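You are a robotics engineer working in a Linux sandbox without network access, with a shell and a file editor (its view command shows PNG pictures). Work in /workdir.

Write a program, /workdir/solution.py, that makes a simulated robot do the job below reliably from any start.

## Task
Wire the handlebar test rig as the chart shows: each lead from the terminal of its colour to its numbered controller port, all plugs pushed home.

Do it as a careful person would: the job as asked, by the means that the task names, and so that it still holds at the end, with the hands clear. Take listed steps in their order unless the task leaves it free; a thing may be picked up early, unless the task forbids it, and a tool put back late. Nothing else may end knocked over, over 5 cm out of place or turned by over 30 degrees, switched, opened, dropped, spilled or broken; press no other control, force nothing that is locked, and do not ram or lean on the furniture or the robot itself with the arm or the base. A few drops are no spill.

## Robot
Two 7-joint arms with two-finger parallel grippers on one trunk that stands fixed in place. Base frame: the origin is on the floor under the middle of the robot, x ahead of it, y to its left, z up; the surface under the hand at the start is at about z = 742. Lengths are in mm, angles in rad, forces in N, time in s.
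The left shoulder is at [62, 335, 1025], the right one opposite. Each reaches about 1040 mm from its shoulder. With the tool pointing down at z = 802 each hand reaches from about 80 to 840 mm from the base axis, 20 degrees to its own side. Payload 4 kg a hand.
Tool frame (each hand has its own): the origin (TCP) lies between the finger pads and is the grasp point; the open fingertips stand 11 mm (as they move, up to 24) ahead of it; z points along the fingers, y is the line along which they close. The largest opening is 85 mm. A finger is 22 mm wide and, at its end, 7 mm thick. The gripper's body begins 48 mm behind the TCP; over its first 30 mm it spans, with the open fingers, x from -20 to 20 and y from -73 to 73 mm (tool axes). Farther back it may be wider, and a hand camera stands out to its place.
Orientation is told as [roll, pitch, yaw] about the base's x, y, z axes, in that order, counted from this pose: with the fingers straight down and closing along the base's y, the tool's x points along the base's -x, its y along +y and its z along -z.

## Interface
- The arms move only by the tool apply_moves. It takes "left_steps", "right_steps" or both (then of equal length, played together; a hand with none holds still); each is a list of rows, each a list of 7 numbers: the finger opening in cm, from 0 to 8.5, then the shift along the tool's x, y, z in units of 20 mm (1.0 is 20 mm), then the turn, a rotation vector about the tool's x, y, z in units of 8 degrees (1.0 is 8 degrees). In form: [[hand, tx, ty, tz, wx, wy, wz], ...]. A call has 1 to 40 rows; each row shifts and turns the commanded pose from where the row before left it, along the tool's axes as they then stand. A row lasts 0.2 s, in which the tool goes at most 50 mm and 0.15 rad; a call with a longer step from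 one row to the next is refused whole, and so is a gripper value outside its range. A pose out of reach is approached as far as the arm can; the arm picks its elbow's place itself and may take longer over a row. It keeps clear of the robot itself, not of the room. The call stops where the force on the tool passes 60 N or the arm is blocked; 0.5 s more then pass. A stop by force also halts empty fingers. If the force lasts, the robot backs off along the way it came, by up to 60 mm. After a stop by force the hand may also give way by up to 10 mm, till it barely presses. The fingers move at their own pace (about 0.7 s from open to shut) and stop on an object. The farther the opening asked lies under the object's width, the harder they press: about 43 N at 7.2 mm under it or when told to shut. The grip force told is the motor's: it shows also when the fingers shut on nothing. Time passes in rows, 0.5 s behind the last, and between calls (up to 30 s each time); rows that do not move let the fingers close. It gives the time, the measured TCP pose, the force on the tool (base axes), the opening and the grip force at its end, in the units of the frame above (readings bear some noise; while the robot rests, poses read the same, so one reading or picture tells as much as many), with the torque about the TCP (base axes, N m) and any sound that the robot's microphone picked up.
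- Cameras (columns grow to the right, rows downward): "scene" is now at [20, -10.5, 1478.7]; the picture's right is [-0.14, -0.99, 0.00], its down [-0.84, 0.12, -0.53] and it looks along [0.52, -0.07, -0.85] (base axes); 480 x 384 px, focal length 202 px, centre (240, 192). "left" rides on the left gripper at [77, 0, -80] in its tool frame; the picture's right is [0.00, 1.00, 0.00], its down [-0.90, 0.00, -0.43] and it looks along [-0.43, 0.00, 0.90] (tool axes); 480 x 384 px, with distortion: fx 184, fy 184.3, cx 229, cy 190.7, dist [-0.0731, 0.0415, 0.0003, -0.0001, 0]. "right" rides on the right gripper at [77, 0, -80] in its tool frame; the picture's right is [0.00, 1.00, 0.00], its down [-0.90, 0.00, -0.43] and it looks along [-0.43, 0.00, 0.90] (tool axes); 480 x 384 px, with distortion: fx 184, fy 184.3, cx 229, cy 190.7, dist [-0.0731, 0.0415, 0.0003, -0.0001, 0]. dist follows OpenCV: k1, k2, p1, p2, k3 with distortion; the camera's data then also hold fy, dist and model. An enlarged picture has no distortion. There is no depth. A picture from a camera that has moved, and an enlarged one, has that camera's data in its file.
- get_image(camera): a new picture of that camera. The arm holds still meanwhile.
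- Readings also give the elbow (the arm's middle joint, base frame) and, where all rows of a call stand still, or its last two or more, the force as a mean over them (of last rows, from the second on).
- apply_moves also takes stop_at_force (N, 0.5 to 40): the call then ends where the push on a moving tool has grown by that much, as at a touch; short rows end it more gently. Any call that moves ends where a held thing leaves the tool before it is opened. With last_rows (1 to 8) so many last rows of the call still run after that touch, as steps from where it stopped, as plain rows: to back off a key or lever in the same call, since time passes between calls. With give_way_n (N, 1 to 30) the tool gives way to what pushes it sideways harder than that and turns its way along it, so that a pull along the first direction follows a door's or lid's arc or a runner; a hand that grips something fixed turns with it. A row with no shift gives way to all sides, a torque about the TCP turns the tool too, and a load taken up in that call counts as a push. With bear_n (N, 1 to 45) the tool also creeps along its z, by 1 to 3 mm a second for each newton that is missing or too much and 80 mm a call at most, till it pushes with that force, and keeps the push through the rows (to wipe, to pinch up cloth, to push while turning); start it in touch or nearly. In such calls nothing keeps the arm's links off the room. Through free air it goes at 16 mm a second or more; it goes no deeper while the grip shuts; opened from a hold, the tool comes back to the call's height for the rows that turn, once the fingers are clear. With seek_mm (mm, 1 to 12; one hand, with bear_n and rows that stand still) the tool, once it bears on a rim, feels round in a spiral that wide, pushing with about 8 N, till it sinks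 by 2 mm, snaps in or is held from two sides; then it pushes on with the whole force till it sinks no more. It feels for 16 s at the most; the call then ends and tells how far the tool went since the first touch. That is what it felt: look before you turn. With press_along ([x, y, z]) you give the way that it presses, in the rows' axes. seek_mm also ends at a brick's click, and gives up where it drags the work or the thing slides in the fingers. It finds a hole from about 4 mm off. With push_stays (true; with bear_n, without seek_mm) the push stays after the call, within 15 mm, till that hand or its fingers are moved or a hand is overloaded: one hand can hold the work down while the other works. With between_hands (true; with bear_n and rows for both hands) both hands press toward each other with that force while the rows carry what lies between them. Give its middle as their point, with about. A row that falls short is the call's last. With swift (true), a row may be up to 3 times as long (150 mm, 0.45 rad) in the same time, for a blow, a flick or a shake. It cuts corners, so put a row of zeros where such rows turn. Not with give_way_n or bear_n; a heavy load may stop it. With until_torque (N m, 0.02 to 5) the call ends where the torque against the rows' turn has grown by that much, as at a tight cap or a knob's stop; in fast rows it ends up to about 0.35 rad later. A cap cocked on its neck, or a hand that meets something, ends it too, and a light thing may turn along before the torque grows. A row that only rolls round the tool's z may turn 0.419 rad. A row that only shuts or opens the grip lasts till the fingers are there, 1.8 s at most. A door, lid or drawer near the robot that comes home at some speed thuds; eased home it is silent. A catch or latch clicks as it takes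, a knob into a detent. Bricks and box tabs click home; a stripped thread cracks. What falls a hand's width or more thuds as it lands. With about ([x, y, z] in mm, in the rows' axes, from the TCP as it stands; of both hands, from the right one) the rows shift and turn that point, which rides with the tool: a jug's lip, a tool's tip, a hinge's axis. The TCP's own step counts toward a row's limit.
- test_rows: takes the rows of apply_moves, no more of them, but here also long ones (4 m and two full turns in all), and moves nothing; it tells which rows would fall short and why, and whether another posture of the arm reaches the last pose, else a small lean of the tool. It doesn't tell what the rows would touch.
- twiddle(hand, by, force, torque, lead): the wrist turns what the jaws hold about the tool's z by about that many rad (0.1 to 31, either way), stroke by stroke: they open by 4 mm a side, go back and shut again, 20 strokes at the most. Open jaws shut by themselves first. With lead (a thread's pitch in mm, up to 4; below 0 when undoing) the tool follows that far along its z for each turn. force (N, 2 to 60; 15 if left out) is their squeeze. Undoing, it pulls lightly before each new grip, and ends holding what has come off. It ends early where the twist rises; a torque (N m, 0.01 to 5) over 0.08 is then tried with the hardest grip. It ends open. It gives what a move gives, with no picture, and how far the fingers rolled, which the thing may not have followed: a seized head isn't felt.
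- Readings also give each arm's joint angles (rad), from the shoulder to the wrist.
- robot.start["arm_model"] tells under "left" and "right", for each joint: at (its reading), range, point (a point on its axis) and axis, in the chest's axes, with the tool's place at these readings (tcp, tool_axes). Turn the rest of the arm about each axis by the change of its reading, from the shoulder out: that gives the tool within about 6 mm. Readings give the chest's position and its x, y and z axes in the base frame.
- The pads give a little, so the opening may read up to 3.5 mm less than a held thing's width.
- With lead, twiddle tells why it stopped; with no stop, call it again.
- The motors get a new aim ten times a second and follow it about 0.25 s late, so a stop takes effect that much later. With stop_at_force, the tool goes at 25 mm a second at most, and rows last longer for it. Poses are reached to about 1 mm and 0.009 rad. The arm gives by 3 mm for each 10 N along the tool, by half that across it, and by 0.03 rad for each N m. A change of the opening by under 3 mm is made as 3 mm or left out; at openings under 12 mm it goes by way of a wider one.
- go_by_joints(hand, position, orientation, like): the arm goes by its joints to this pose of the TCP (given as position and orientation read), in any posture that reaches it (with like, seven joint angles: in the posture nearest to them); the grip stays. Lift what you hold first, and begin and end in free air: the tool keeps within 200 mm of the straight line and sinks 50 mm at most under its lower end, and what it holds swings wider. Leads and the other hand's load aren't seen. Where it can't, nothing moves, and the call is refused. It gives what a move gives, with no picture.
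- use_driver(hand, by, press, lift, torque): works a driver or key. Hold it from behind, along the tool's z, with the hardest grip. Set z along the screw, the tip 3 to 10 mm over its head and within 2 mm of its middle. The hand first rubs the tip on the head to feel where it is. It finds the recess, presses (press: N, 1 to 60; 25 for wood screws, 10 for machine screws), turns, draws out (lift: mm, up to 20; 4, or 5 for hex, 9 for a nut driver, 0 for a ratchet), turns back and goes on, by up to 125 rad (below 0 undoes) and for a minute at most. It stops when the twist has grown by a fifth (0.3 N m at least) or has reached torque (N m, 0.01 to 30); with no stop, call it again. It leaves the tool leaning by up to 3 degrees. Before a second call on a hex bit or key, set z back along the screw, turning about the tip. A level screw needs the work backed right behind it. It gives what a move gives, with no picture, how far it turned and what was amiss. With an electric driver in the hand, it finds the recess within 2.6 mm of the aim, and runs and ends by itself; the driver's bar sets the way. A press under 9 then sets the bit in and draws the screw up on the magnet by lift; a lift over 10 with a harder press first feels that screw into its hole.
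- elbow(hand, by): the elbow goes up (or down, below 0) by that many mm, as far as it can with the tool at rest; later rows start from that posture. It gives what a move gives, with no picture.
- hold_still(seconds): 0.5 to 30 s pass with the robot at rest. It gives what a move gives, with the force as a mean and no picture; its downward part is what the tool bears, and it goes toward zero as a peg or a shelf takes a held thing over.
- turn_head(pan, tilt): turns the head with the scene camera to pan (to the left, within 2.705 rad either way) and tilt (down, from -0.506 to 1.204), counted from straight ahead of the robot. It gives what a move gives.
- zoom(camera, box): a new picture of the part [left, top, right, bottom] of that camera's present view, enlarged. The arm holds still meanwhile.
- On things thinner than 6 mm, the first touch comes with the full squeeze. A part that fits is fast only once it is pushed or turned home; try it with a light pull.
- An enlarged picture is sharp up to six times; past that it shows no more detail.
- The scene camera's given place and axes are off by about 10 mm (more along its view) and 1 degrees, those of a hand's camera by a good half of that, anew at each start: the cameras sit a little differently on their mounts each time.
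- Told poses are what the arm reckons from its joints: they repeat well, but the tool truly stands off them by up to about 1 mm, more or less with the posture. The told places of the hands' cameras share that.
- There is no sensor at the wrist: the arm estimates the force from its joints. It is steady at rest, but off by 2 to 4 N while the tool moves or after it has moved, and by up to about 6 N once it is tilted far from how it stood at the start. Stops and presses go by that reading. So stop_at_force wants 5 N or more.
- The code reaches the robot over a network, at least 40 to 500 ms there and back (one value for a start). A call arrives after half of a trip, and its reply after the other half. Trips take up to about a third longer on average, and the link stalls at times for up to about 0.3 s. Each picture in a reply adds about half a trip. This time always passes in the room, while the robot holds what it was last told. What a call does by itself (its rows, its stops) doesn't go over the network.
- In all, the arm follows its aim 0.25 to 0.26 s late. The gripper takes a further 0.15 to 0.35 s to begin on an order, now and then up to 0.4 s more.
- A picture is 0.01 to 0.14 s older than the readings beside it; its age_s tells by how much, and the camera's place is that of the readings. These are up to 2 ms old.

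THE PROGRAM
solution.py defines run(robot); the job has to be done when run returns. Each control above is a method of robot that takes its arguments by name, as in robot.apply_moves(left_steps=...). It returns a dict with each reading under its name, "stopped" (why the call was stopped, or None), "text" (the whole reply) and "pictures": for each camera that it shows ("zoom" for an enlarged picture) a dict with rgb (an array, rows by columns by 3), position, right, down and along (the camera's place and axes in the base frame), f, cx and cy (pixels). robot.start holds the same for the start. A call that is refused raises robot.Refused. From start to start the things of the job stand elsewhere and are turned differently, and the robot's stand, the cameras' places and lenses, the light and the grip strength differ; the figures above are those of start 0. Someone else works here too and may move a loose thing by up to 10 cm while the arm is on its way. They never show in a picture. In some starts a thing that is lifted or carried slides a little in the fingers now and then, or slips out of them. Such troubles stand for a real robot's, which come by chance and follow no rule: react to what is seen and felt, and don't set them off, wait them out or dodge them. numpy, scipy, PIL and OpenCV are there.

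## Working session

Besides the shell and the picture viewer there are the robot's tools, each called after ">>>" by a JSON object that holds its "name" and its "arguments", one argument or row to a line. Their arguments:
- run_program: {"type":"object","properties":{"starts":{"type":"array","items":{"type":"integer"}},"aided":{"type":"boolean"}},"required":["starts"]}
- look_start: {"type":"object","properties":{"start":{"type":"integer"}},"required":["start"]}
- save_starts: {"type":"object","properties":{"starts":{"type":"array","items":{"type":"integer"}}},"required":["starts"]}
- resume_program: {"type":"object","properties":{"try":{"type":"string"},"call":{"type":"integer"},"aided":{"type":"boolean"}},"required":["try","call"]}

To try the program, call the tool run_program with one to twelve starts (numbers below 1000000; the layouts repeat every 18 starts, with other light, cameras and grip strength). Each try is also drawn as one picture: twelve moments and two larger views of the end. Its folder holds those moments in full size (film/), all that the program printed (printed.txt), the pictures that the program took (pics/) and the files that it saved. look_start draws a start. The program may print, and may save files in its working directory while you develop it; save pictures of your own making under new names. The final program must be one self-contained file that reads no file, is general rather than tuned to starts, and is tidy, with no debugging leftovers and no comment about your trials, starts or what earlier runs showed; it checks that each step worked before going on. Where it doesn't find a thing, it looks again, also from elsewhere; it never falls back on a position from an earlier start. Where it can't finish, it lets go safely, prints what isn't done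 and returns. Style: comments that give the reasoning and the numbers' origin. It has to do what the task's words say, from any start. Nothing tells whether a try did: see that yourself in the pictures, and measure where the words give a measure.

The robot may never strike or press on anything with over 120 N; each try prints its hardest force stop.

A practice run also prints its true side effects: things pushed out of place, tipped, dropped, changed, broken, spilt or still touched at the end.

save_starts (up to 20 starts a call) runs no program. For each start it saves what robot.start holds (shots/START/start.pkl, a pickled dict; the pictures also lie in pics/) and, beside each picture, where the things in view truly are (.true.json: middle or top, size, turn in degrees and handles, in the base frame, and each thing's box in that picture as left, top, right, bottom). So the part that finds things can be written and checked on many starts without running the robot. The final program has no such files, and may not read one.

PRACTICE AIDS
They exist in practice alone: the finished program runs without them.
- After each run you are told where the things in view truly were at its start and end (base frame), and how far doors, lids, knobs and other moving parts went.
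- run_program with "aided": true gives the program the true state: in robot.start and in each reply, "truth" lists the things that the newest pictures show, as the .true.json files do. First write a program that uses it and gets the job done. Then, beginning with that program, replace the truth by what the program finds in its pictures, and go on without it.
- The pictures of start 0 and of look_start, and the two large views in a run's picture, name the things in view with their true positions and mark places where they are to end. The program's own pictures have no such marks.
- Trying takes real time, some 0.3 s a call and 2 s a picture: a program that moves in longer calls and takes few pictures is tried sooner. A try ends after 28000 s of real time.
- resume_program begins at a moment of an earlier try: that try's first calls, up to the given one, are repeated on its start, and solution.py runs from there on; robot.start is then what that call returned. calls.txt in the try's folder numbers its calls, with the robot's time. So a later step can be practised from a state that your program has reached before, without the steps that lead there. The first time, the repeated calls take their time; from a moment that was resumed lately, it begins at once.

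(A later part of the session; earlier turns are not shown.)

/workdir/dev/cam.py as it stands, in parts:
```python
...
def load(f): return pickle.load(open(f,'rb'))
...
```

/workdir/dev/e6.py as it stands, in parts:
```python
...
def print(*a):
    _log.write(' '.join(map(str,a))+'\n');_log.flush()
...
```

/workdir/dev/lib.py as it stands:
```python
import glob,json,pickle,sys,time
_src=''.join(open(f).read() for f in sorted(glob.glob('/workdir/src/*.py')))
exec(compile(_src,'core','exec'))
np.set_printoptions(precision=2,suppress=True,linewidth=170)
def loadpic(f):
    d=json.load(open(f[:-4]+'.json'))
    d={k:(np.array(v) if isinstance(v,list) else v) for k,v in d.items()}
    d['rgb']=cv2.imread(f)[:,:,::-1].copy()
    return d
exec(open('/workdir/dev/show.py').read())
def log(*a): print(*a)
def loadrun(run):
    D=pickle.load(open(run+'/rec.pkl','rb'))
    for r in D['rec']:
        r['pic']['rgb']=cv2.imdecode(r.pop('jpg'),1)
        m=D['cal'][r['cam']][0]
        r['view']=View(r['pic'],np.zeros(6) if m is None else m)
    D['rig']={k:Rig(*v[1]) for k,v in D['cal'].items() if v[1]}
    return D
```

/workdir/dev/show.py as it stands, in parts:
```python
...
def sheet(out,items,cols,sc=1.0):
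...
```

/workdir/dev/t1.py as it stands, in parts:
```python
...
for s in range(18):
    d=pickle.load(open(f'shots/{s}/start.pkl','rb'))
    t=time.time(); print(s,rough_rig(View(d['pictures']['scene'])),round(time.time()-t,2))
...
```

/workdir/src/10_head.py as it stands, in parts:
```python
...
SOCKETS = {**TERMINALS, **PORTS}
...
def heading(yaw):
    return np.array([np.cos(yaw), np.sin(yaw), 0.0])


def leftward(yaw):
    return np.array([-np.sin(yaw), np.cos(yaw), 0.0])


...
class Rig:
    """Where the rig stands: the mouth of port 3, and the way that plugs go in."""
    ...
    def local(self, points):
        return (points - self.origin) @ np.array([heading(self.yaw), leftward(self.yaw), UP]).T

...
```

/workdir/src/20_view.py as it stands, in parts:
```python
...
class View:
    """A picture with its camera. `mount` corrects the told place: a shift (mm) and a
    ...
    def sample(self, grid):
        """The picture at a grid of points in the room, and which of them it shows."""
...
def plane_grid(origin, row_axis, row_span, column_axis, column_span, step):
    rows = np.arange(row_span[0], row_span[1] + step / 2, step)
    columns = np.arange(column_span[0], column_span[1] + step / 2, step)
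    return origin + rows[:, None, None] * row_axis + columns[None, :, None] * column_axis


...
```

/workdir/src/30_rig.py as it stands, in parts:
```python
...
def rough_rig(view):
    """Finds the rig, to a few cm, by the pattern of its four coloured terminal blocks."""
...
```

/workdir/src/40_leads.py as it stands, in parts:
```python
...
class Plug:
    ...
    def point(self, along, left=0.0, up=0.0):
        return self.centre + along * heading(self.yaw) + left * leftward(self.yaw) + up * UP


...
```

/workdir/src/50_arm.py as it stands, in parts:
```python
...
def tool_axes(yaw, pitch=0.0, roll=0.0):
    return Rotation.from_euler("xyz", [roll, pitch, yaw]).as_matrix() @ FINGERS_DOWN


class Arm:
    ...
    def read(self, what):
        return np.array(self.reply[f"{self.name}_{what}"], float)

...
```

```bash
cd /workdir && cat runs/010_start2/log.txt | cut -c1-260; cat dev/show.py; ls runs/010_start2
```

```text
[4] chart {'red': 1, 'yellow': 5, 'green': 4, 'blue': 2, 'white': 3}
[6] cal left 9 [0.17 0.13 0.13] [637.45 -61.78 780.82] -0.54 0.05
[8] cal left 5 [ 1.13 -0.99 -1.06] [637.22 -60.38 781.93] -0.39 0.05
[10] cal left 7 [ 0.69 -0.16 -1.89] [637.38 -60.33 783.47] -0.28 0.07
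[12] cal left 8 [ 0.08  0.42 -2.14] [637.52 -60.43 783.87] -0.08 0.14
[14] cal left 8 [ 0.    0.39 -2.16] [637.52 -60.44 783.85] -0.06 0.12
[16] cal left 7 [ 0.15  0.32 -2.25] [637.31 -60.47 783.86] -0.12 0.13
[20] cal right 8 [ 0.05 -0.05 -0.02] [640.55 -64.02 786.32] 0.11 0.02
[22] cal right 7 [ 2.79 -1.73 -3.76] [636.93 -61.23 787.31] 0.17 0.08
[24] cal right 9 [ 3.22 -3.58 -2.13] [637.19 -60.77 784.29] 0.13 0.17
[26] cal right 7 [ 2.91 -3.41 -2.12] [637.05 -60.95 784.2 ] 0.14 0.17
[28] cal right 7 [ 3.15 -3.48 -2.18] [637.08 -60.91 784.17] 0.06 0.16
[30] cal right 8 [ 3.1  -3.77 -2.26] [636.79 -60.92 784.  ] 0.06 0.17
[33] scene [ 0.67  0.98 17.32  0.01 -0.01 -0.01] 0.05
[35] loose {'white': [(-97, 55, 25, 1.0), (-64, -9, 24, 1.0)], 'red': [(-77, -272, -11, 0.86), (-66, -202, -5, 0.77)], 'green': [(-67, 248, 0, 0.9), (-66, 320, 1, 0.89)], 'blue': [(-162, 106, 4, 0.9), (-167, 178, 4, 0.84)], 'yellow': [(-88, -61, 19, 0.94), (-6
[35] ===  blue blue right 67.00
[37] pick right Plug(colour='blue', centre=array([474.95,  45.81, 748.  ]), yaw=0.0655931955759117, score=1.0)
[41] touch -0.10 opening 11.9
[46] push 5 [ 3.47  0.44 -0.44] 7.10 None
[47] push 10 [ 5.87  0.03 -0.28] 13.60 None
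[48] push 15 [10.47  0.47 -0.28] 13.10 snap
[56] loose {'white': [(-97, 55, 24, 1.0), (-64, -9, 25, 1.0)], 'red': [(-77, -272, -11, 0.89), (-66, -202, -5, 0.76)], 'green': [(-67, 248, 0, 0.95), (-66, 320, 1, 0.9)], 'blue': [(-167, 179, 73, 0.88)], 'yellow': [(-63, -127, 14, 0.95), (-88, -61, 19, 0.9)]}
[56] ===  blue 2 left 43.40
[58] pick left Plug(colour='blue', centre=array([471.07, 119.27, 747.86]), yaw=1.3262846379700397, score=1.0)
[62] touch 0.14 opening 11.9
[67] push 5 [ 3.28 -0.05 -0.12] 4.50 None
[68] push 10 [ 5.49 -0.29 -0.25] 8.00 None
[69] push 15 [10.49 -0.08 -0.25] 11.00 snap
[77] loose {'white': [(-97, 55, 24, 1.0), (-64, -9, 25, 1.0)], 'red': [(-76, -272, -10, 0.9), (-66, -202, -6, 0.79)], 'green': [(-67, 248, 0, 0.91), (-66, 320, 1, 0.89)], 'yellow': [(-63, -127, 14, 0.98), (-88, -61, 19, 0.94)]}
[77] ===  yellow yellow right 108.80
[79] pick right Plug(colour='yellow', centre=array([ 572.91, -187.75,  748.  ]), yaw=0.2910994528703372, score=1.0)
[83] touch -0.00 opening 11.9
[88] push 5 [3.75 0.22 0.16] 4.30 None
[89] push 10 [6.02 0.59 0.18] 10.10 None
[90] push 15 [7.58 0.38 0.19] 16.80 None
[91] push 20 [11.74  0.29  0.14] 19.30 snap
[99] loose {'white': [(-97, 55, 25, 1.0)], 'red': [(-77, -272, -10, 0.88)], 'green': [(-66, 320, 1, 0.93), (-67, 248, 0, 0.88)], 'yellow': [(-87, -61, 18, 0.97)]}
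[99] ===  yellow 5 right 180.80
[101] pick right Plug(colour='yellow', centre=array([ 548.7, -121. ,  748. ]), yaw=0.3642858555929731, score=1.0)
[105] touch -0.10 opening 11.9
[110] push 5 [4.17 0.31 0.96] 6.90 None
[111] push 10 [5.51 0.42 0.78] 11.90 None
[112] push 15 [9.31 0.32 0.84] 15.30 None
[113] push 20 [11.27  0.31  0.49] 19.70 snap
[121] loose {'white': [(-97, 55, 25, 1.0), (-64, -9, 27, 0.96)], 'red': [(-76, -272, -10, 0.87), (-64, -204, -3, 0.69)], 'green': [(-66, 320, 1, 0.89), (-67, 248, 0, 0.89)]}
[121] ===  green 4 left 145.20
[123] pick left Plug(colour='green', centre=array([569.46, 187.26, 747.86]), yaw=-0.018447993106852856, score=1.0)
[127] touch -0.16 opening 11.9
[132] push 5 [ 3.32 -0.03  0.08] 2.90 None
[133] push 10 [ 5.71 -0.17  0.32] 7.80 None
[134] push 15 [ 7.63 -0.26  0.11] 11.00 None
[135] push 20 [10.69 -0.22 -0.04] 15.20 snap
[143] loose {'white': [(-97, 55, 25, 1.0), (-63, -8, 26, 0.81)], 'red': [(-77, -272, -10, 0.88), (-64, -204, -3, 0.71)], 'green': [(-66, 321, 54, 0.89)]}
[143] ===  green green left 258.20
[145] pick left Plug(colour='green', centre=array([570.4 , 260.38, 747.86]), yaw=0.9902666322499103, score=1.0)
[149] touch 0.14 opening 11.9
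[154] push 5 [ 2.53 -0.33  0.18] 6.10 None
[155] push 10 [ 4.   -0.19 -0.21] 13.10 None
[156] push 15 [ 5.22 -0.05 -0.05] 19.20 None
[157] push 20 [ 6.17 -0.06 -0.26] 27.00 None
[158] push 25 [10.77 -0.04 -1.16] 26.40 snap
[166] loose {'white': [(-97, 55, 25, 1.0), (-64, -9, 25, 0.64)], 'red': [(-76, -272, -10, 0.87), (-64, -204, -3, 0.7)]}
[166] relay right
[168] pick right Plug(colour='red', centre=array([ 572.04, -264.58,  748.  ]), yaw=-0.01935489677885771, score=1.0)
[172] touch -0.20 opening 11.9
[178] HEARD thud
[180] loose {'white': [(-98, 53, 28, 1.0), (-64, -9, 24, 0.77)], 'red': [(-150, -47, 105, 0.99), (-75, -277, -53, 0.87)]}
[180] ===  red red left 296.30
[182] pick left Plug(colour='red', centre=array([ 484.62, -105.3 ,  747.86]), yaw=1.5501835427354882, score=0.6388006806373596)
[186] touch 7.04 opening 12.7
[191] push 5 [3.86 0.66 1.74] 1.00 None
[192] push 10 [4.11 0.68 0.89] 9.40 None
[193] push 15 [4.24 0.57 0.72] 17.90 None
[194] push 20 [4.19 0.1  0.18] 26.10 None
[195] push 25 [ 4.22 -0.12 -0.66] 29.60 None
[196] push 30 [ 4.52 -0.21 -1.15] 29.60 None
[197] push 35 [ 4.68 -0.19 -1.36] 30.60 None
[203] HEARD thud
[205] loose {'white': [(-98, 53, 28, 1.0)], 'red': [(-189, 392, 158, 1.0)]}
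[205] ===  red 1 left 378.60
[207] pick left Plug(colour='red', centre=array([445.73, 330.52, 747.86]), yaw=2.5111611907809444, score=0.9943812489509583)
[211] touch 0.24 opening 11.9
[216] push 5 [ 1.84 -0.65 -1.12] 5.20 None
[217] push 10 [ 1.81 -0.72 -1.25] 14.00 None
[218] push 15 [ 1.82 -1.93 -2.51] 22.40 None
[219] push 20 [ 1.84 -2.11 -2.85] 29.60 None
[220] push 25 [ 1.9  -2.26 -2.96] 33.40 None
[221] push 30 [ 2.03 -2.35 -2.8 ] 34.80 None
[222] push 35 [ 2.12 -2.38 -2.88] 36.80 None
[230] loose {'white': [(-64, -8, 24, 0.56)]}
[230] TROUBLE plug not seen
[232] loose {'white': [(-64, -8, 24, 0.57)]}
[232] TROUBLE plug not seen
[234] loose {'white': [(-64, -8, 24, 0.58)]}
[234] TROUBLE plug not seen
[236] loose {'white': [(-64, -9, 23, 0.56)]}
[236] TROUBLE plug not seen
[238] loose {'white': [(-64, -8, 24, 0.55)]}
[238] TROUBLE plug not seen
[240] loose {'white': [(-64, -8, 24, 0.56)]}
import cv2,numpy as np
def sheet(out,items,cols,sc=1.0):
    ims=[]
    for n,im in items:
        im=np.clip(im,0,255).astype(np.uint8)
        if im.ndim==2: im=np.dstack([im]*3)
        im=cv2.resize(np.ascontiguousarray(im[:,:,::-1]),None,fx=sc,fy=sc,interpolation=cv2.INTER_CUBIC if sc>1 else cv2.INTER_AREA)
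        cv2.putText(im,str(n),(3,13),0,0.45,(255,0,255),1); ims.append(im)
    H=max(i.shape[0] for i in ims);W=max(i.shape[1] for i in ims)
    ims=[np.pad(i,((0,H-i.shape[0]+1),(0,W-i.shape[1]+1),(0,0))) for i in ims]
    while len(ims)%cols: ims.append(np.zeros_like(ims[0]))
    cv2.imwrite(out,np.vstack([np.hstack(ims[i:i+cols]) for i in range(0,len(ims),cols)]))
calls.txt
film
film.png
log.txt
pics
printed.txt
rec.pkl
solution.py
```

View /workdir/runs/010_start2/film.png

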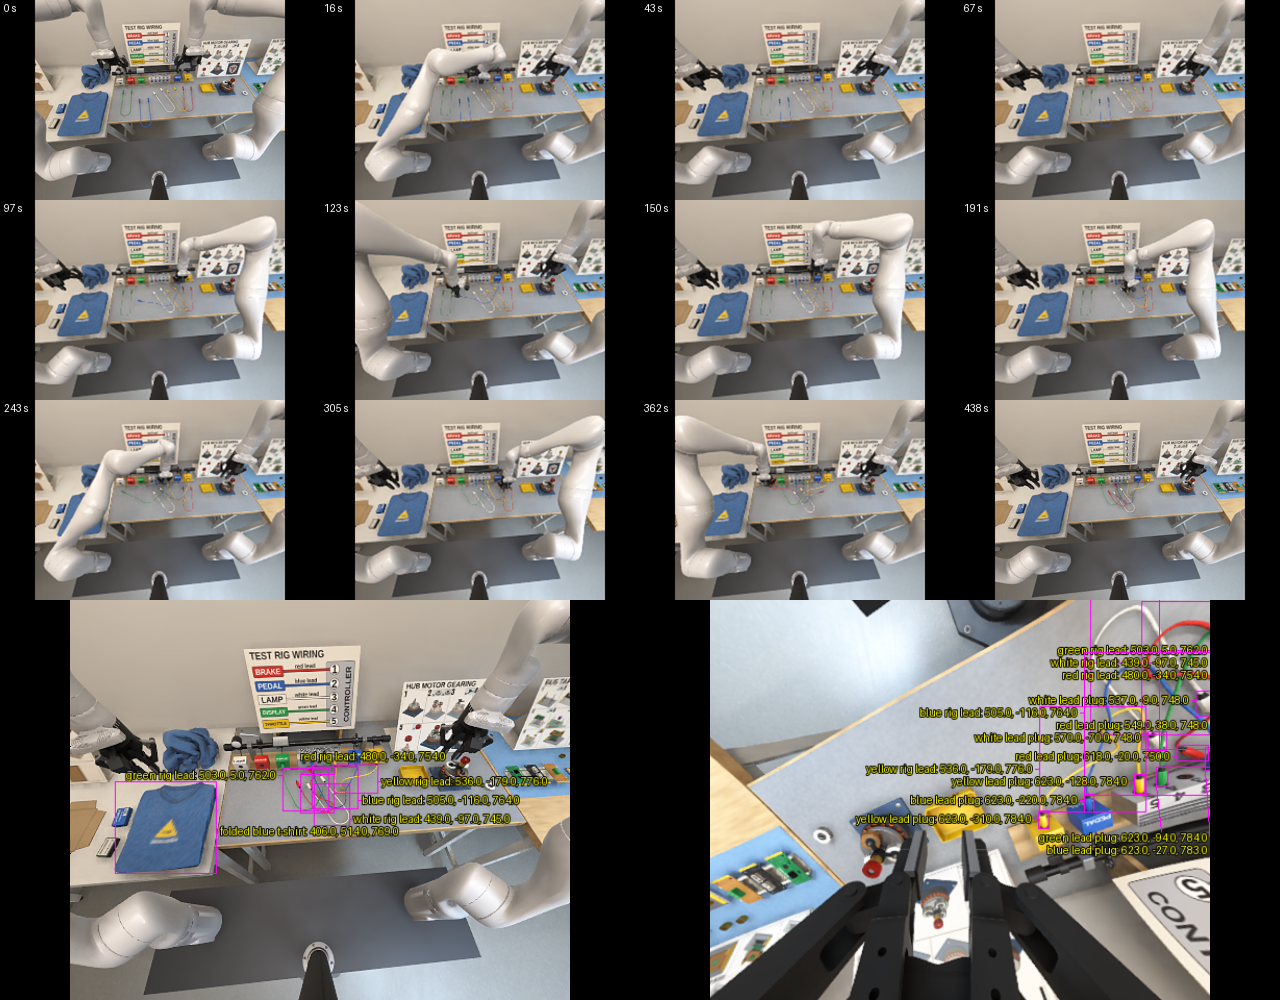

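```bash
cd /workdir && cat > dev/t3.py <<'EOF'
exec(open('dev/lib.py').read())
D=loadrun('runs/010_start2'); rig=D['rig']['scene']
R=D['rec']
for i,r in enumerate(R): print(i,r['n'],r['cam'],r['who'][:3], end=' | ')
def ortho(views,rig,ahead=(-380,30),across=(-420,440),step=1.0,z=6):
    grid=plane_grid(rig.point(0,0,z-42),-heading(rig.yaw),(-ahead[1],-ahead[0]),-leftward(rig.yaw),(-across[1],-across[0]),step)
    out=np.zeros(grid.shape,np.float32)
    for v in views:
        im,sh=v.sample(grid); out[sh]=im[sh]
    return out
ov=[r for r in R if 'overview' in r['who']]
items=[(a['n'],ortho([a['view'],b['view']],rig,ahead=(-330,30))) for a,b in zip(ov[::2],ov[1::2])]
sheet('v/a.png',items[:10],2,0.9)
EOF
python3 dev/t3.py
```

```text
0 3 scene ['survey', 'run', 'run'] | 1 4 scene ['scene_zoom', 'survey', 'run'] | 2 6 left ['look', 'calibrate', 'survey'] | 3 8 left ['look', 'calibrate', 'survey'] | 4 10 left ['look', 'calibrate', 'survey'] | 5 12 left ['look', 'calibrate', 'survey'] | 6 14 left ['look', 'calibrate', 'survey'] | 7 16 left ['look', 'calibrate', 'survey'] | 8 20 right ['look', 'calibrate', 'survey'] | 9 22 right ['look', 'calibrate', 'survey'] | 10 24 right ['look', 'calibrate', 'survey'] | 11 26 right ['look', 'calibrate', 'survey'] | 12 28 right ['look', 'calibrate', 'survey'] | 13 30 right ['look', 'calibrate', 'survey'] | 14 32 scene ['scene_zoom', 'bench_views', 'survey'] | 15 33 scene ['scene_zoom', 'bench_views', 'survey'] | 16 34 scene ['scene_zoom', 'bench_views', 'overview'] | 17 35 scene ['scene_zoom', 'bench_views', 'overview'] | 18 37 right ['look_at', 'pick', 'step'] | 19 42 right ['look_at', 'look_in_hand', 'pick'] | 20 45 right ['look_at', 'look_in_hand', 'insert'] | 21 49 right ['look_at', 'look_in_hand', 'insert'] | 22 53 right ['look_at',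 'insert', 'step'] | 23 55 scene ['scene_zoom', 'bench_views', 'overview'] | 24 56 scene ['scene_zoom', 'bench_views', 'overview'] | 25 58 left ['look_at', 'pick', 'step'] | 26 63 left ['look_at', 'look_in_hand', 'pick'] | 27 66 left ['look_at', 'look_in_hand', 'insert'] | 28 70 left ['look_at', 'look_in_hand', 'insert'] | 29 74 left ['look_at', 'insert', 'step'] | 30 76 scene ['scene_zoom', 'bench_views', 'overview'] | 31 77 scene ['scene_zoom', 'bench_views', 'overview'] | 32 79 right ['look_at', 'pick', 'step'] | 33 84 right ['look_at', 'look_in_hand', 'pick'] | 34 87 right ['look_at', 'look_in_hand', 'insert'] | 35 92 right ['look_at', 'look_in_hand', 'insert'] | 36 96 right ['look_at', 'insert', 'step'] | 37 98 scene ['scene_zoom', 'bench_views', 'overview'] | 38 99 scene ['scene_zoom', 'bench_views', 'overview'] | 39 101 right ['look_at', 'pick', 'step'] | 40 106 right ['look_at', 'look_in_hand', 'pick'] | 41 109 right ['look_at', 'look_in_hand', 'insert'] | 42 114 right ['look_at', 'look_in_hand', 'insert'] | 43 118 right ['look_at', 'insert', 'step'] | 44 120 scene ['scene_zoom', 'bench_views', 'overview'] | 45 121 scene ['scene_zoom', 'bench_views', 'overview'] | 46 123 left ['look_at', 'pick', 'step'] | 47 128 left ['look_at', 'look_in_hand', 'pick'] | 48 131 left ['look_at', 'look_in_hand', 'insert'] | 49 136 left ['look_at', 'look_in_hand', 'insert'] | 50 140 left ['look_at', 'insert', 'step'] | 51 142 scene ['scene_zoom', 'bench_views', 'overview'] | 52 143 scene ['scene_zoom', 'bench_views', 'overview'] | 53 145 left ['look_at', 'pick', 'step'] | 54 150 left ['look_at', 'look_in_hand', 'pick'] | 55 153 left ['look_at', 'look_in_hand', 'insert'] | 56 159 left ['look_at', 'look_in_hand', 'insert'] | 57 163 left ['look_at', 'insert', 'step'] | 58 165 scene ['scene_zoom',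 'bench_views', 'overview'] | 59 166 scene ['scene_zoom', 'bench_views', 'overview'] | 60 168 right ['look_at', 'pick', 'relay'] | 61 173 right ['look_at', 'look_in_hand', 'pick'] | 62 179 scene ['scene_zoom', 'bench_views', 'overview'] | 63 180 scene ['scene_zoom', 'bench_views', 'overview'] | 64 182 left ['look_at', 'pick', 'step'] | 65 187 left ['look_at', 'look_in_hand', 'pick'] | 66 190 left ['look_at', 'look_in_hand', 'insert'] | 67 198 left ['look_at', 'look_in_hand', 'insert'] | 68 202 left ['look_at', 'insert', 'step'] | 69 204 scene ['scene_zoom', 'bench_views', 'overview'] | 70 205 scene ['scene_zoom', 'bench_views', 'overview'] | 71 207 left ['look_at', 'pick', 'step'] | 72 212 left ['look_at', 'look_in_hand', 'pick'] | 73 215 left ['look_at', 'look_in_hand', 'insert'] | 74 223 left ['look_at', 'look_in_hand', 'insert'] | 75 227 left ['look_at', 'insert', 'step'] | 76 229 scene ['scene_zoom', 'bench_views', 'overview'] | 77 230 scene ['scene_zoom', 'bench_views', 'overview'] | 78 231 scene ['scene_zoom', 'bench_views', 'overview'] | 79 232 scene ['scene_zoom', 'bench_views', 'overview'] | 80 233 scene ['scene_zoom', 'bench_views', 'overview'] | 81 234 scene ['scene_zoom', 'bench_views', 'overview'] | 82 235 scene ['scene_zoom', 'bench_views', 'overview'] | 83 236 scene ['scene_zoom', 'bench_views', 'overview'] | 84 237 scene ['scene_zoom', 'bench_views', 'overview'] | 85 238 scene ['scene_zoom', 'bench_views', 'overview'] | 86 239 scene ['scene_zoom', 'bench_views', 'overview'] | 87 240 scene ['scene_zoom', 'bench_views', 'overview'] | 
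```

View /workdir/v/a.png

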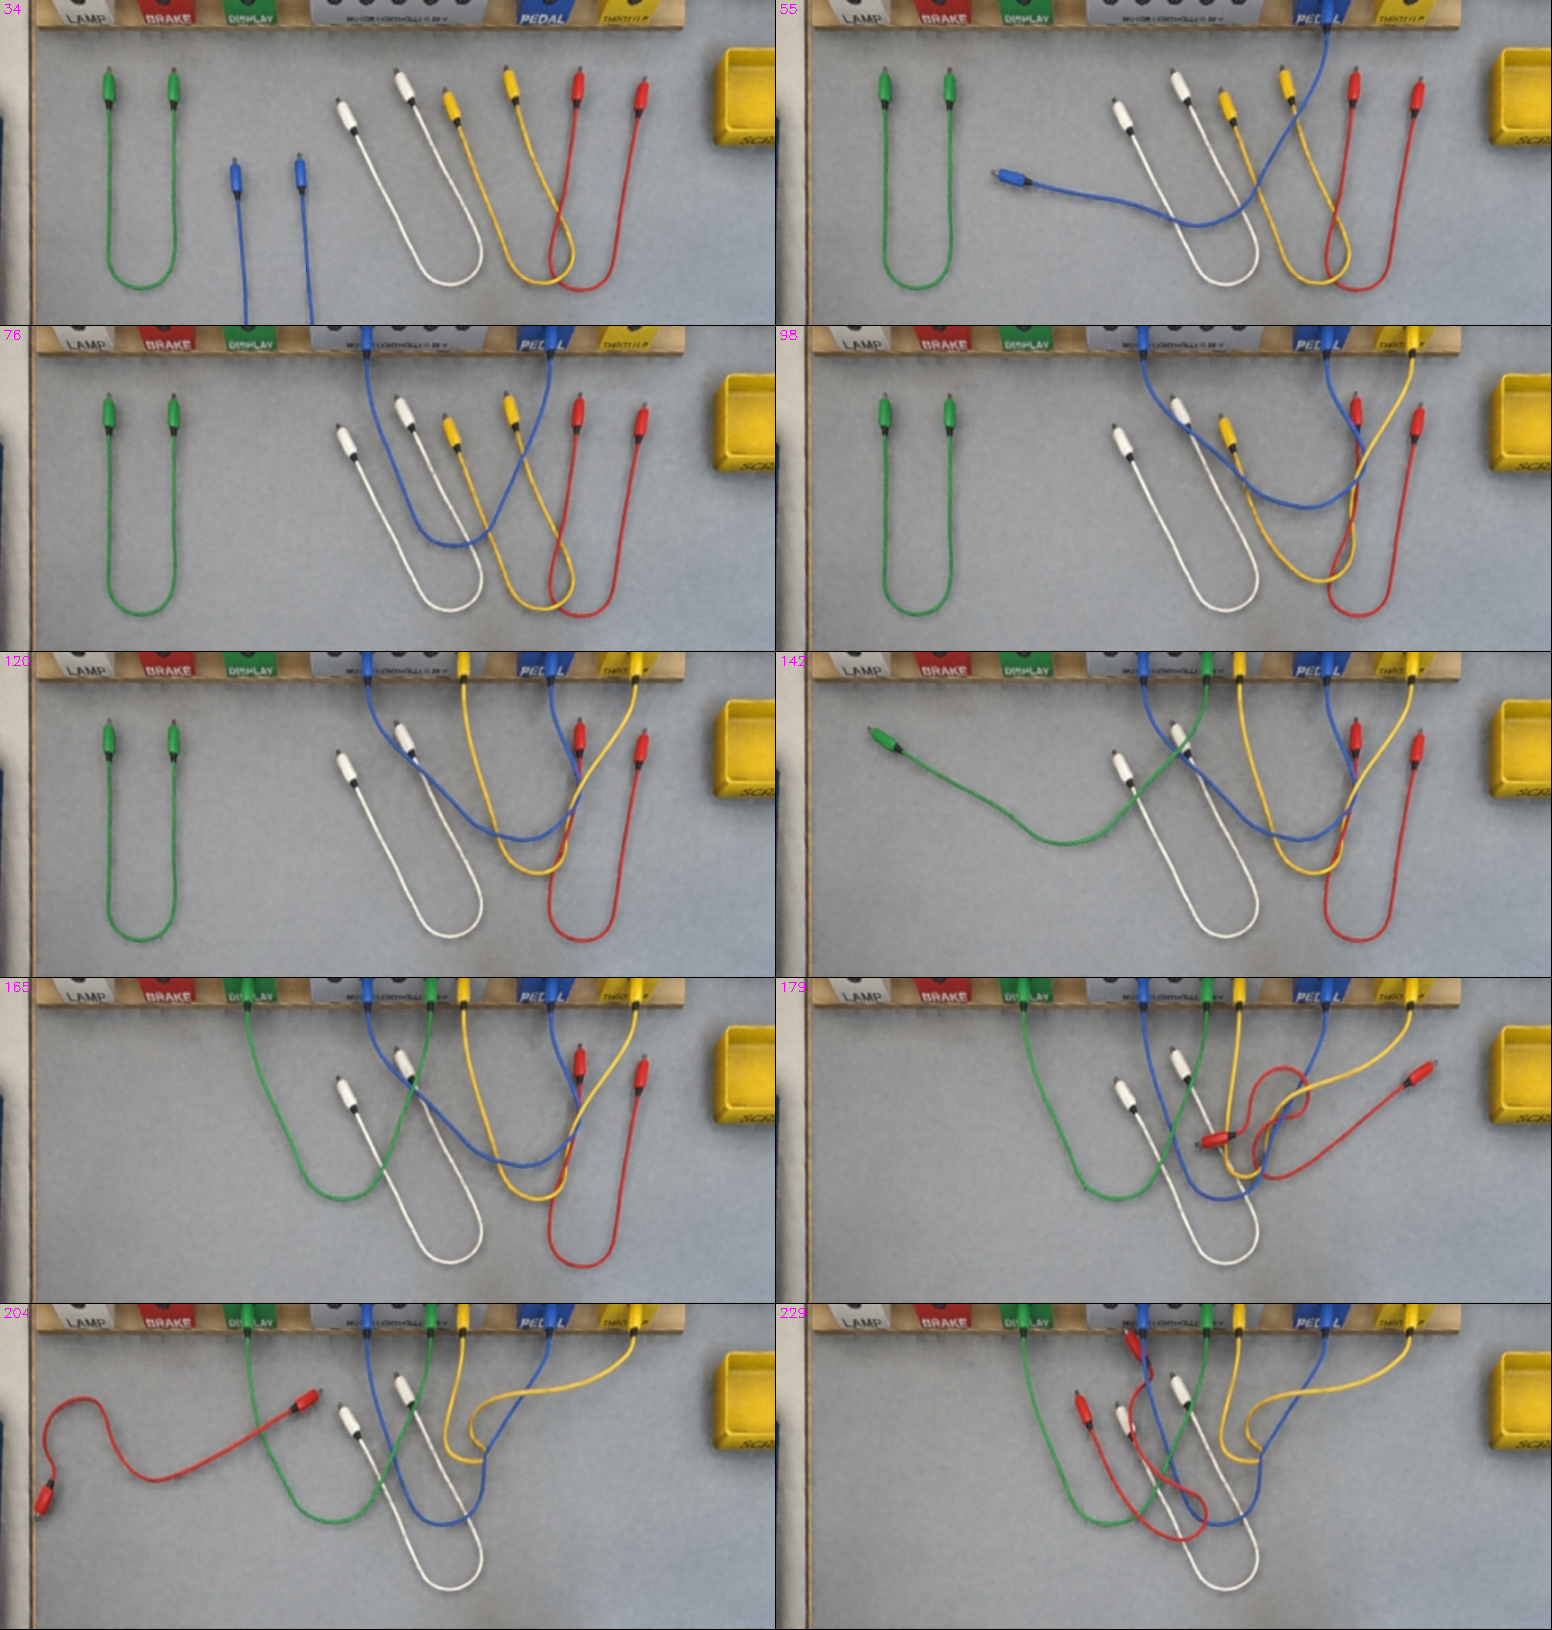

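```bash
cd /workdir && cat > dev/t3.py <<'EOF'
exec(open('dev/lib.py').read())
D=loadrun('runs/010_start2'); rig=D['rig']['scene']
R=D['rec']
idx=[18,19,20,21,22, 39,40,41,42,43, 53,54,55,56,57, 64,65,66,67,68, 71,72,73,74,75]
sheet('v/a.png',[(R[i]['n'],R[i]['pic']['rgb']) for i in idx],5,0.75)
for r in R:
    if 'look_in_hand' in r['who']:
        s=r['state']; h=r['cam']; p=np.array(s[h+'_position']); ro,pi,ya=s[h+'_orientation']; A=tool_axes(ya,pi,ro)
        pl=[t for t in r['truth'] if 'plug' in t['name']]
        t=min(pl,key=lambda t:np.linalg.norm(np.array(t.get('middle',t.get('top')))-p))
        print(r['n'],r['who'][2],t['name'],(np.array(t.get('middle',t.get('top')))-p)@A, {k:v for k,v in t.items() if k not in('name','box','middle')}, round(np.degrees(ya),1), s[h+'_opening'])
EOF
python3 dev/t3.py
```

```text
Traceback (most recent call last):
  File "/workdir/dev/t3.py", line 10, in <module>
    t=min(pl,key=lambda t:np.linalg.norm(np.array(t.get('middle',t.get('top')))-p))
  File "/workdir/dev/t3.py", line 10, in <lambda>
    t=min(pl,key=lambda t:np.linalg.norm(np.array(t.get('middle',t.get('top')))-p))
                                         ~~~~~~~~~~~~~~~~~~~~~~~~~~~~~~~~~~~~~~^~
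TypeError: unsupported operand type(s) for -: 'NoneType' and 'float'
```

View /workdir/v/a.png

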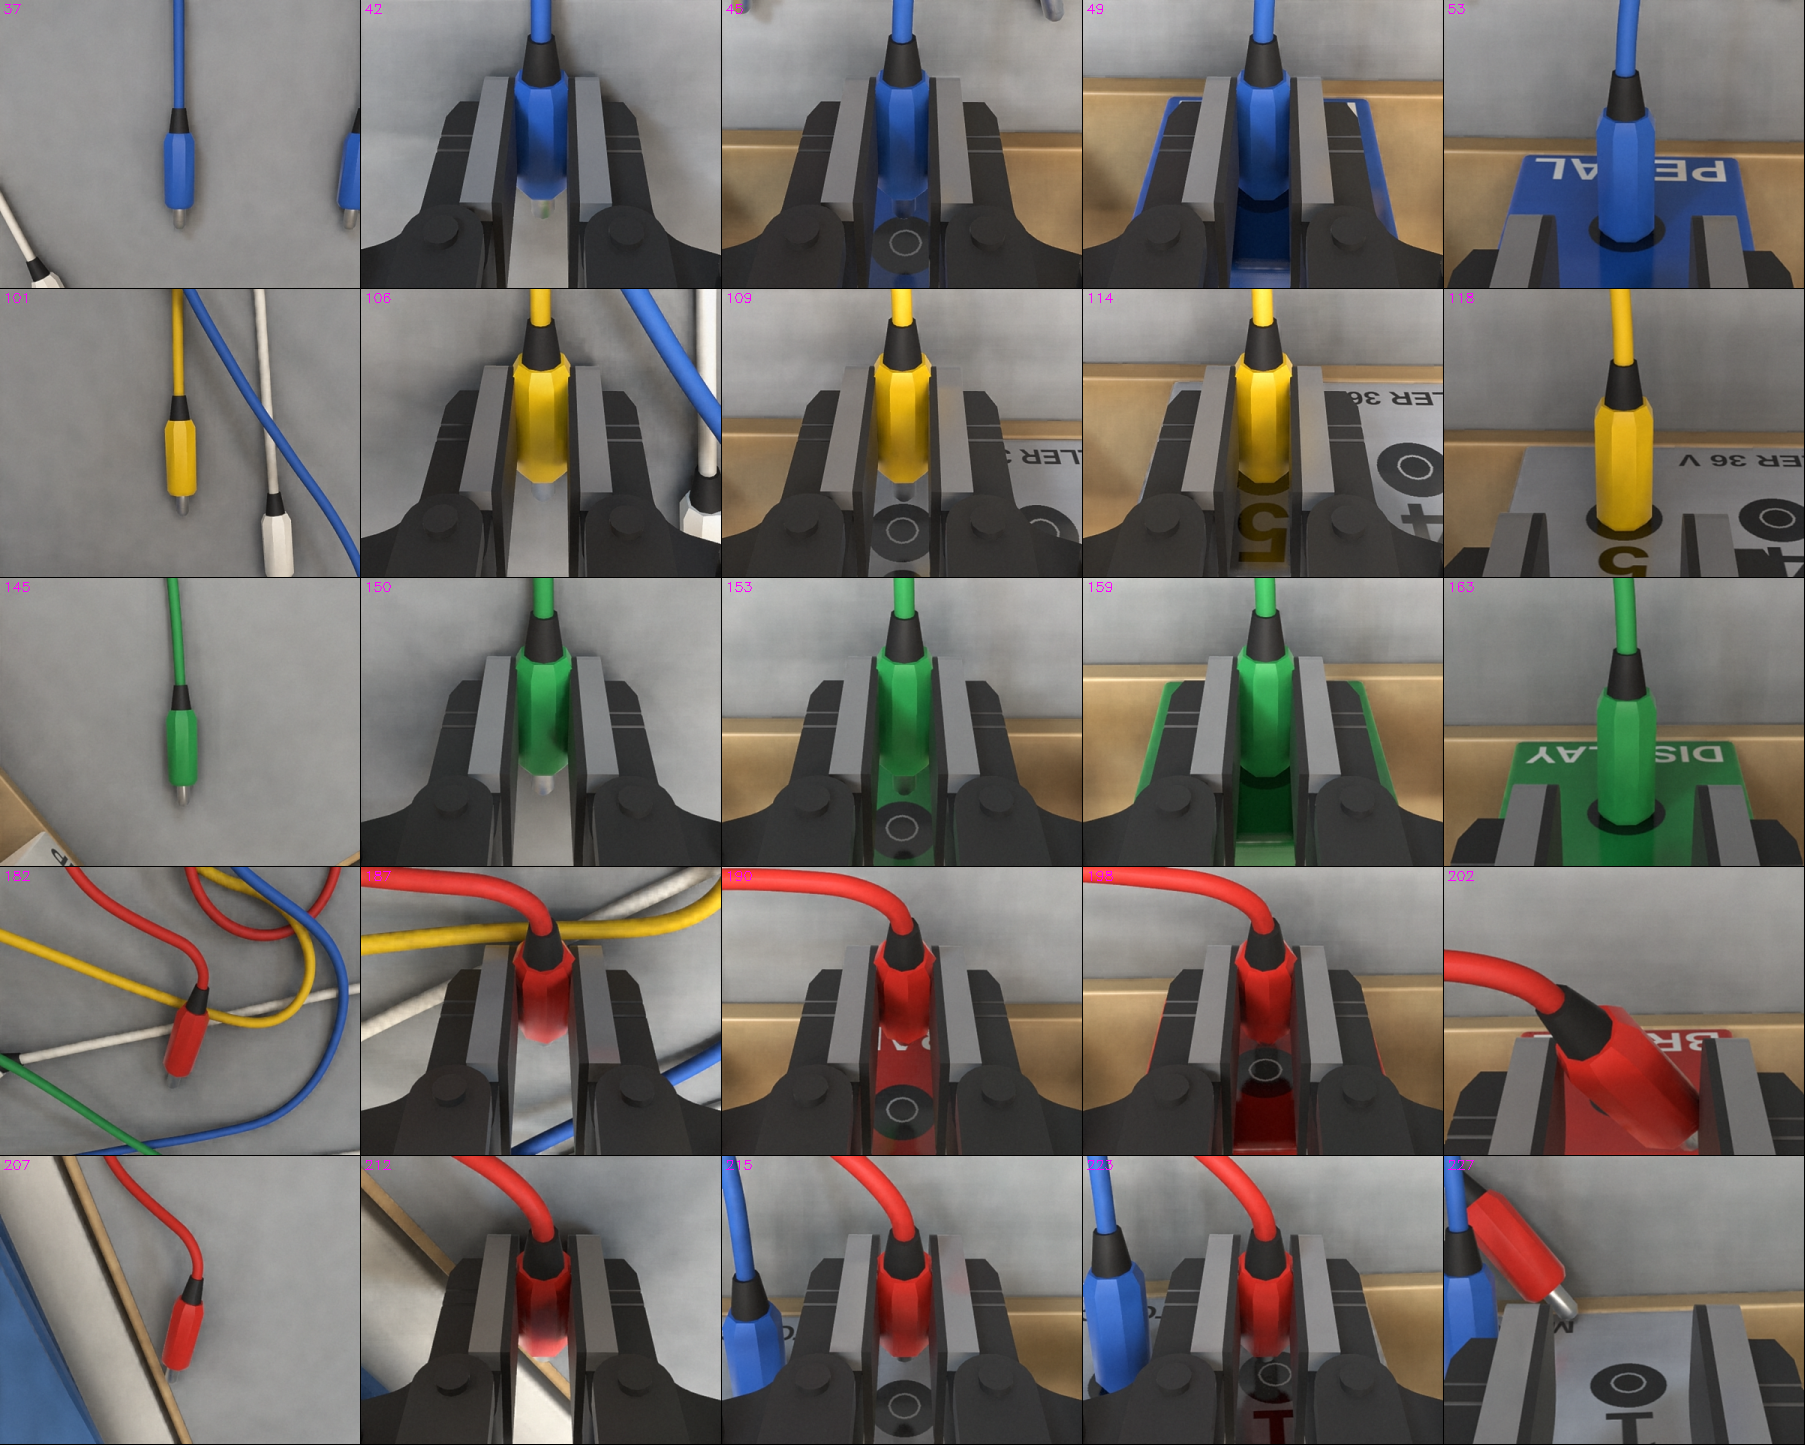

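```bash
cd /workdir && ls shots/0 shots/0/pics; python3 - <<'EOF'
import json,glob
f=glob.glob('/workdir/shots/0/pics/*scene*.true.json')[0]
d=json.load(open(f)); print(json.dumps(d)[:900])
EOF
```

```text
shots/0:
pics
start.pkl

shots/0/pics:
000_left.json
000_left.png
000_left.true.json
000_right.json
000_right.png
000_right.true.json
000_scene.json
000_scene.png
000_scene.true.json
{"time_s": 0.0, "things": [{"name": "white rig lead", "centre": [424.0, -204.0, 745.0], "corners": [[342.0, -217.0, 748.0], [504.0, -261.0, 748.0], [551.0, -182.0, 748.0], [353.0, -163.0, 745.0]], "top_z": 748.0, "box": [261, 173, 285, 216]}, {"name": "white lead plug", "centre": [573.0, -186.0, 748.0], "size": [12.0, 12.0, 48.0], "yaw": -100.0, "tilt": 90, "foot_top_z": [742.0, 754.0]}, {"name": "white lead plug", "centre": [526.0, -260.0, 748.0], "size": [12.0, 12.0, 48.0], "yaw": -88.0, "tilt": 90, "foot_top_z": [742.0, 754.0]}, {"name": "red rig lead", "centre": [432.0, -333.0, 746.0], "corners": [[348.0, -334.0, 746.0], [521.0, -401.0, 748.0], [545.0, -334.0, 748.0], [363.0, -284.0, 749.0]], "top_z": 749.0, "box": [291, 170, 310, 210]}, {"name": "red lead plug", "centre": [566.0, -341.0, 748.0], "size": [12.0, 12.0, 48.0], "yaw": -109.0, "tilt": 90, "foot_top_z": [742.0, 754.0]}, {"
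```

```bash
cd /workdir && cat > dev/t4.py <<'EOF'
exec(open('dev/lib.py').read())
L={}
items=[]
for s in range(18):
    st=pickle.load(open(f'shots/{s}/start.pkl','rb'))
    v=View(st['pictures']['scene']); r=rough_rig(v)
    ox=min((637,687),key=lambda x:abs(x-r.origin[0])); oy=min((-160,-110,-60,-10,40),key=lambda y:abs(y-r.origin[1]))
    rig=Rig(np.array([ox,oy,784.]),0.)
    T={}
    for c in ('scene','left','right'):
        for t in json.load(open(f'shots/{s}/pics/000_{c}.true.json'))['things']:
            if 'plug' in t['name']: T[tuple(t['centre'])]=t
    P={c:sorted([(int(rig.local(np.array(k))[1]),int(rig.local(np.array(k))[0]),int(t['yaw']+90)) for k,t in T.items() if t['name'].startswith(c)],reverse=True) for c in ('green','blue','white','yellow','red')}
    print(s,ox,oy,np.round(r.origin[:2]-[ox,oy]).astype(int),' '.join(c[0]+str(p).replace(' ','') for c,p in P.items()))
    L[s]=(ox,oy,P)
pickle.dump(L,open('dev/layouts.pkl','wb'))
EOF
python3 dev/t4.py
```

```text
0 637 -160 [ 9 -3] g[(253,-170,-1),(181,-170,-1)] b[(229,-75,2),(157,-72,2)] w[(-26,-64,-10),(-100,-111,2)] y[(-60,-62,1),(-131,-68,-3)] r[(-181,-71,-19),(-249,-95,-21)]
1 687 -10 [ -1 -11] g[(236,-167,9),(165,-155,10)] b[(244,-99,12),(173,-85,12)] w[(100,-56,6),(28,-48,6)] y[(-103,-96,21),(-170,-70,21)] r[(-158,-156,-14),(-229,-170,-14)]
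2 637 -60 [13 10] g[(319,-68,-1),(247,-69,-1)] b[(178,-168,4),(106,-163,4)] w[(54,-100,27),(-10,-67,27)] y[(-62,-89,21),(-128,-65,16)] r[(-203,-67,-5),(-273,-78,-10)]
3 637 -160 [  0 -28] g[(361,-121,1),(289,-120,1)] b[(201,-78,28),(137,-45,27)] w[(51,-87,22),(-15,-61,19)] y[(-83,-103,1),(-146,-82,1)] r[(-179,-120,-10),(-250,-135,-12)]
4 637 -60 [11 -8] g[(332,-160,-23),(266,-188,-23)] b[(189,-138,-22),(122,-165,-22)] w[(73,-56,-32),(12,-94,-32)] y[(-46,-71,-23),(-112,-99,-23)] r[(-208,-63,12),(-279,-48,12)]
5 637 -60 [16 -7] g[(350,-67,-18),(282,-90,-18)] b[(227,-89,35),(168,-49,34)] w[(63,-91,4),(-9,-89,0)] y[(-76,-101,37),(-135,-59,35)] r[(-220,-49,-9),(-293,-49,-5)]
6 637 40 [-7 15] g[(319,-123,-16),(249,-143,-16)] b[(179,-132,-9),(113,-146,-15)] w[(54,-65,-24),(-11,-94,-24)] y[(-85,-77,7),(-152,-48,16)] r[(-154,-152,-4),(-225,-161,-8)]
7 637 -110 [-12  20] g[(368,-159,3),(296,-154,3)] b[(253,-96,-6),(182,-104,-6)] w[(93,-95,-19),(25,-118,-19)] y[(-11,-63,-3),(-83,-67,-3)] r[(-118,-73,11),(-188,-59,11)]
8 637 -60 [-3 18] g[(312,-211,32),(251,-172,32)] b[(241,-50,-4),(169,-55,-4)] w[(55,-50,-15),(-15,-69,-15)] y[(-57,-59,1),(-129,-59,1)] r[(-174,-65,14),(-244,-48,14)]
9 637 -60 [-28  14] g[(335,-58,-7),(264,-67,-7)] b[(232,-92,2),(160,-89,2)] w[(68,-101,15),(-2,-83,15)] y[(-62,-86,23),(-128,-57,23)] r[(-184,-107,30),(-246,-71,30)]
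10 637 -60 [23  0] g[(342,-113,-30),(280,-149,-30)] b[(186,-106,22),(119,-88,18)] w[(80,-64,5),(10,-69,0)] y[(-74,-118,16),(-143,-98,16)] r[(-192,-114,17),(-261,-92,17)]
11 637 -60 [3 0] g[(243,-98,-3),(171,-102,-3)] b[(131,-172,-12),(66,-184,-8)] w[(49,-97,-34),(-11,-137,-34)] y[(-73,-115,8),(-145,-106,8)] r[(-210,-106,2),(-282,-104,2)]
12 687 -160 [ 3 -5] g[(356,-165,19),(294,-148,14)] b[(232,-103,-8),(159,-118,-13)] w[(62,-95,-5),(-9,-101,-5)] y[(-63,-103,-2),(-135,-106,-2)] r[(-216,-92,-1),(-288,-94,-1)]
13 637 -60 [-10   7] g[(355,-82,-17),(286,-103,-17)] b[(203,-128,-8),(131,-138,-8)] w[(61,-70,-9),(-10,-82,-9)] y[(-57,-46,-3),(-129,-50,-3)] r[(-242,-68,-10),(-313,-80,-10)]
14 687 -110 [7 4] g[(334,-137,21),(266,-112,20)] b[(126,-144,-13),(56,-160,-14)] w[(106,-40,-4),(34,-45,-4)] y[(-21,-113,-11),(-92,-126,-11)] r[(-173,-120,-20),(-241,-144,-20)]
15 637 -60 [  8 -10] g[(245,-182,30),(180,-147,29)] b[(206,-75,8),(135,-64,9)] w[(58,-86,6),(-14,-79,6)] y[(-95,-78,21),(-171,-72,27)] r[(-184,-137,18),(-252,-113,20)]
16 637 -10 [-7 -7] g[(332,-94,13),(263,-76,5)] b[(177,-130,-25),(107,-157,-31)] w[(51,-62,-12),(-20,-77,-12)] y[(-53,-101,1),(-125,-100,1)] r[(-190,-59,-17),(-259,-80,-17)]
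17 637 -10 [ 18 -15] g[(331,-168,36),(274,-122,35)] b[(210,-144,3),(141,-145,0)] w[(102,-67,-19),(34,-91,-19)] y[(-31,-116,-22),(-98,-142,-22)] r[(-226,-102,-5),(-298,-109,-5)]
```

```bash
cd /workdir && cat > dev/t5.py <<'EOF'
exec(open('dev/lib.py').read())
L=pickle.load(open('dev/layouts.pkl','rb'))
chart={'red': 1, 'yellow': 5, 'green': 4, 'blue': 2, 'white': 3}
def U(a,b):
    t=np.linspace(0,1,80)[:,None]
    for h in np.arange(20,400,4.):
        P=np.array([[-38,a],[-38-h,a+(b-a)*0.15],[-38-h,b-(b-a)*0.15],[-38,b]])
        c=(1-t)**3*P[0]+3*t*(1-t)**2*P[1]+3*t*t*(1-t)*P[2]+t**3*P[3]
        if np.linalg.norm(np.diff(c,axis=0),axis=1).sum()>420: return c
W={c:U(SOCKETS[c],SOCKETS[chart[c]]) for c in chart}
print({c:int(w[:,0].min()) for c,w in W.items()})
for s,(ox,oy,P) in L.items():
    d={(a,b):[np.linalg.norm(W[a]-[p[1],p[0]],axis=1).min() for p in P[b]] for a in chart for b in chart if a!=b}
    res=[]
    for o in itertools.permutations(chart):
        ds=[x for i,a in enumerate(o) for b in o[i+1:] for x in d[a,b]]
        res.append((sum(np.clip((45-x)/30,0,1) for x in ds),''.join(c[0] for c in o),sorted(int(x) for x in ds if x<45)))
    res.sort()
    print(s,'best',res[0][1:],'| wr first',[r[1:] for r in res if set(r[1][:2])=={'w','r'}][0],'| r first',[r[1:] for r in res if r[1][0]=='r'][0],'| w first',[r[1:] for r in res if r[1][0]=='w'][0])
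EOF
python3 dev/t5.py
```

```text
{'red': -214, 'yellow': -214, 'green': -208, 'blue': -208, 'white': -139}
0 best ('wybgr', [8, 26, 30, 43]) | wr first ('wrybg', [15, 28, 30, 34, 43]) | r first ('rwybg', [15, 28, 30, 34, 43]) | w first ('wybgr', [8, 26, 30, 43])
1 best ('gwryb', [5, 20, 26]) | wr first ('wrybg', [5, 15, 18, 26, 35]) | r first ('rybgw', [5, 5, 18, 29, 41]) | w first ('wybgr', [13, 15, 26, 27, 35])
2 best ('ybgwr', [19, 28, 30, 38, 42]) | wr first ('wrybg', [3, 4, 5, 28, 31, 31]) | r first ('rybgw', [3, 5, 19, 23, 30, 31, 38]) | w first ('wybgr', [4, 28, 28, 31, 42])
3 best ('wrybg', [13, 42]) | wr first ('wrybg', [13, 42]) | r first ('rwybg', [13, 24, 42]) | w first ('wrybg', [13, 42])
4 best ('bwryg', [11, 35, 41]) | wr first ('wrybg', [1, 18, 29, 36]) | r first ('rybwg', [2, 11, 18, 36, 41]) | w first ('wbryg', [1, 29, 35])
5 best ('ybgwr', [15, 28, 33, 37, 44]) | wr first ('wrybg', [14, 15, 21, 39, 41]) | r first ('rybgw', [13, 14, 15, 33, 37, 39]) | w first ('wybgr', [15, 21, 28, 41, 44])
6 best ('bgwry', [6, 12, 22, 23, 33]) | wr first ('wrybg', [7, 13, 16, 18, 21, 33]) | r first ('rybgw', [12, 17, 18, 21, 23, 33]) | w first ('wrybg', [7, 13, 16, 18, 21, 33])
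7 best ('ywbgr', [25, 30, 35, 35, 44]) | wr first ('wrybg', [12, 20, 25, 35]) | r first ('rywbg', [12, 15, 25, 35]) | w first ('wybgr', [20, 25, 30, 35, 35, 44])
8 best ('wrybg', [8, 33, 44]) | wr first ('wrybg', [8, 33, 44]) | r first ('rwybg', [8, 14, 33, 44]) | w first ('wrybg', [8, 33, 44])
9 best ('wbgry', [4, 28, 35, 36, 37, 44]) | wr first ('wrybg', [4, 9, 17, 37, 44]) | r first ('rwybg', [4, 9, 11, 17, 37, 44]) | w first ('wbgry', [4, 28, 35, 36, 37, 44])
10 best ('wrybg', [33, 34, 42, 42, 44]) | wr first ('wrybg', [33, 34, 42, 42, 44]) | r first ('rwybg', [8, 33, 34, 42, 42, 44]) | w first ('wrybg', [33, 34, 42, 42, 44])
11 best ('wybgr', [27, 27, 34, 38, 42]) | wr first ('wrybg', [3, 22, 27, 34, 38, 39]) | r first ('rwybg', [3, 22, 27, 28, 34, 38, 39]) | w first ('wybgr', [27, 27, 34, 38, 42])
12 best ('ybwgr', [24, 29, 37, 39]) | wr first ('wrybg', [6, 21, 27, 39]) | r first ('rybwg', [6, 15, 29, 37, 39]) | w first ('wybgr', [21, 24, 27, 39])
13 best ('bwryg', [3, 29, 31, 33, 35]) | wr first ('wrybg', [2, 3, 9, 27, 33, 38]) | r first ('rybgw', [12, 16, 27, 31, 35, 38]) | w first ('wbryg', [2, 3, 9, 29, 33])
14 best ('ybgwr', [1, 14, 29]) | wr first ('wrybg', [5, 8, 28, 31, 39]) | r first ('rybgw', [1, 28, 31, 34, 37, 39]) | w first ('wrybg', [5, 8, 28, 31, 39])
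15 best ('wrybg', [7, 32, 37, 41]) | wr first ('wrybg', [7, 32, 37, 41]) | r first ('rwybg', [7, 17, 32, 37, 41]) | w first ('wrybg', [7, 32, 37, 41])
16 best ('ybgwr', [7, 15, 20, 32]) | wr first ('wrybg', [9, 9, 18, 21, 25, 37]) | r first ('rybgw', [7, 9, 18, 20, 20]) | w first ('wybgr', [9, 15, 21, 25, 32, 37])
17 best ('ybgwr', [9, 12]) | wr first ('wrybg', [7, 7, 7, 15, 38, 44]) | r first ('rybgw', [9, 15, 29, 38, 41, 44]) | w first ('wbryg', [7, 7, 7, 32, 38])
```

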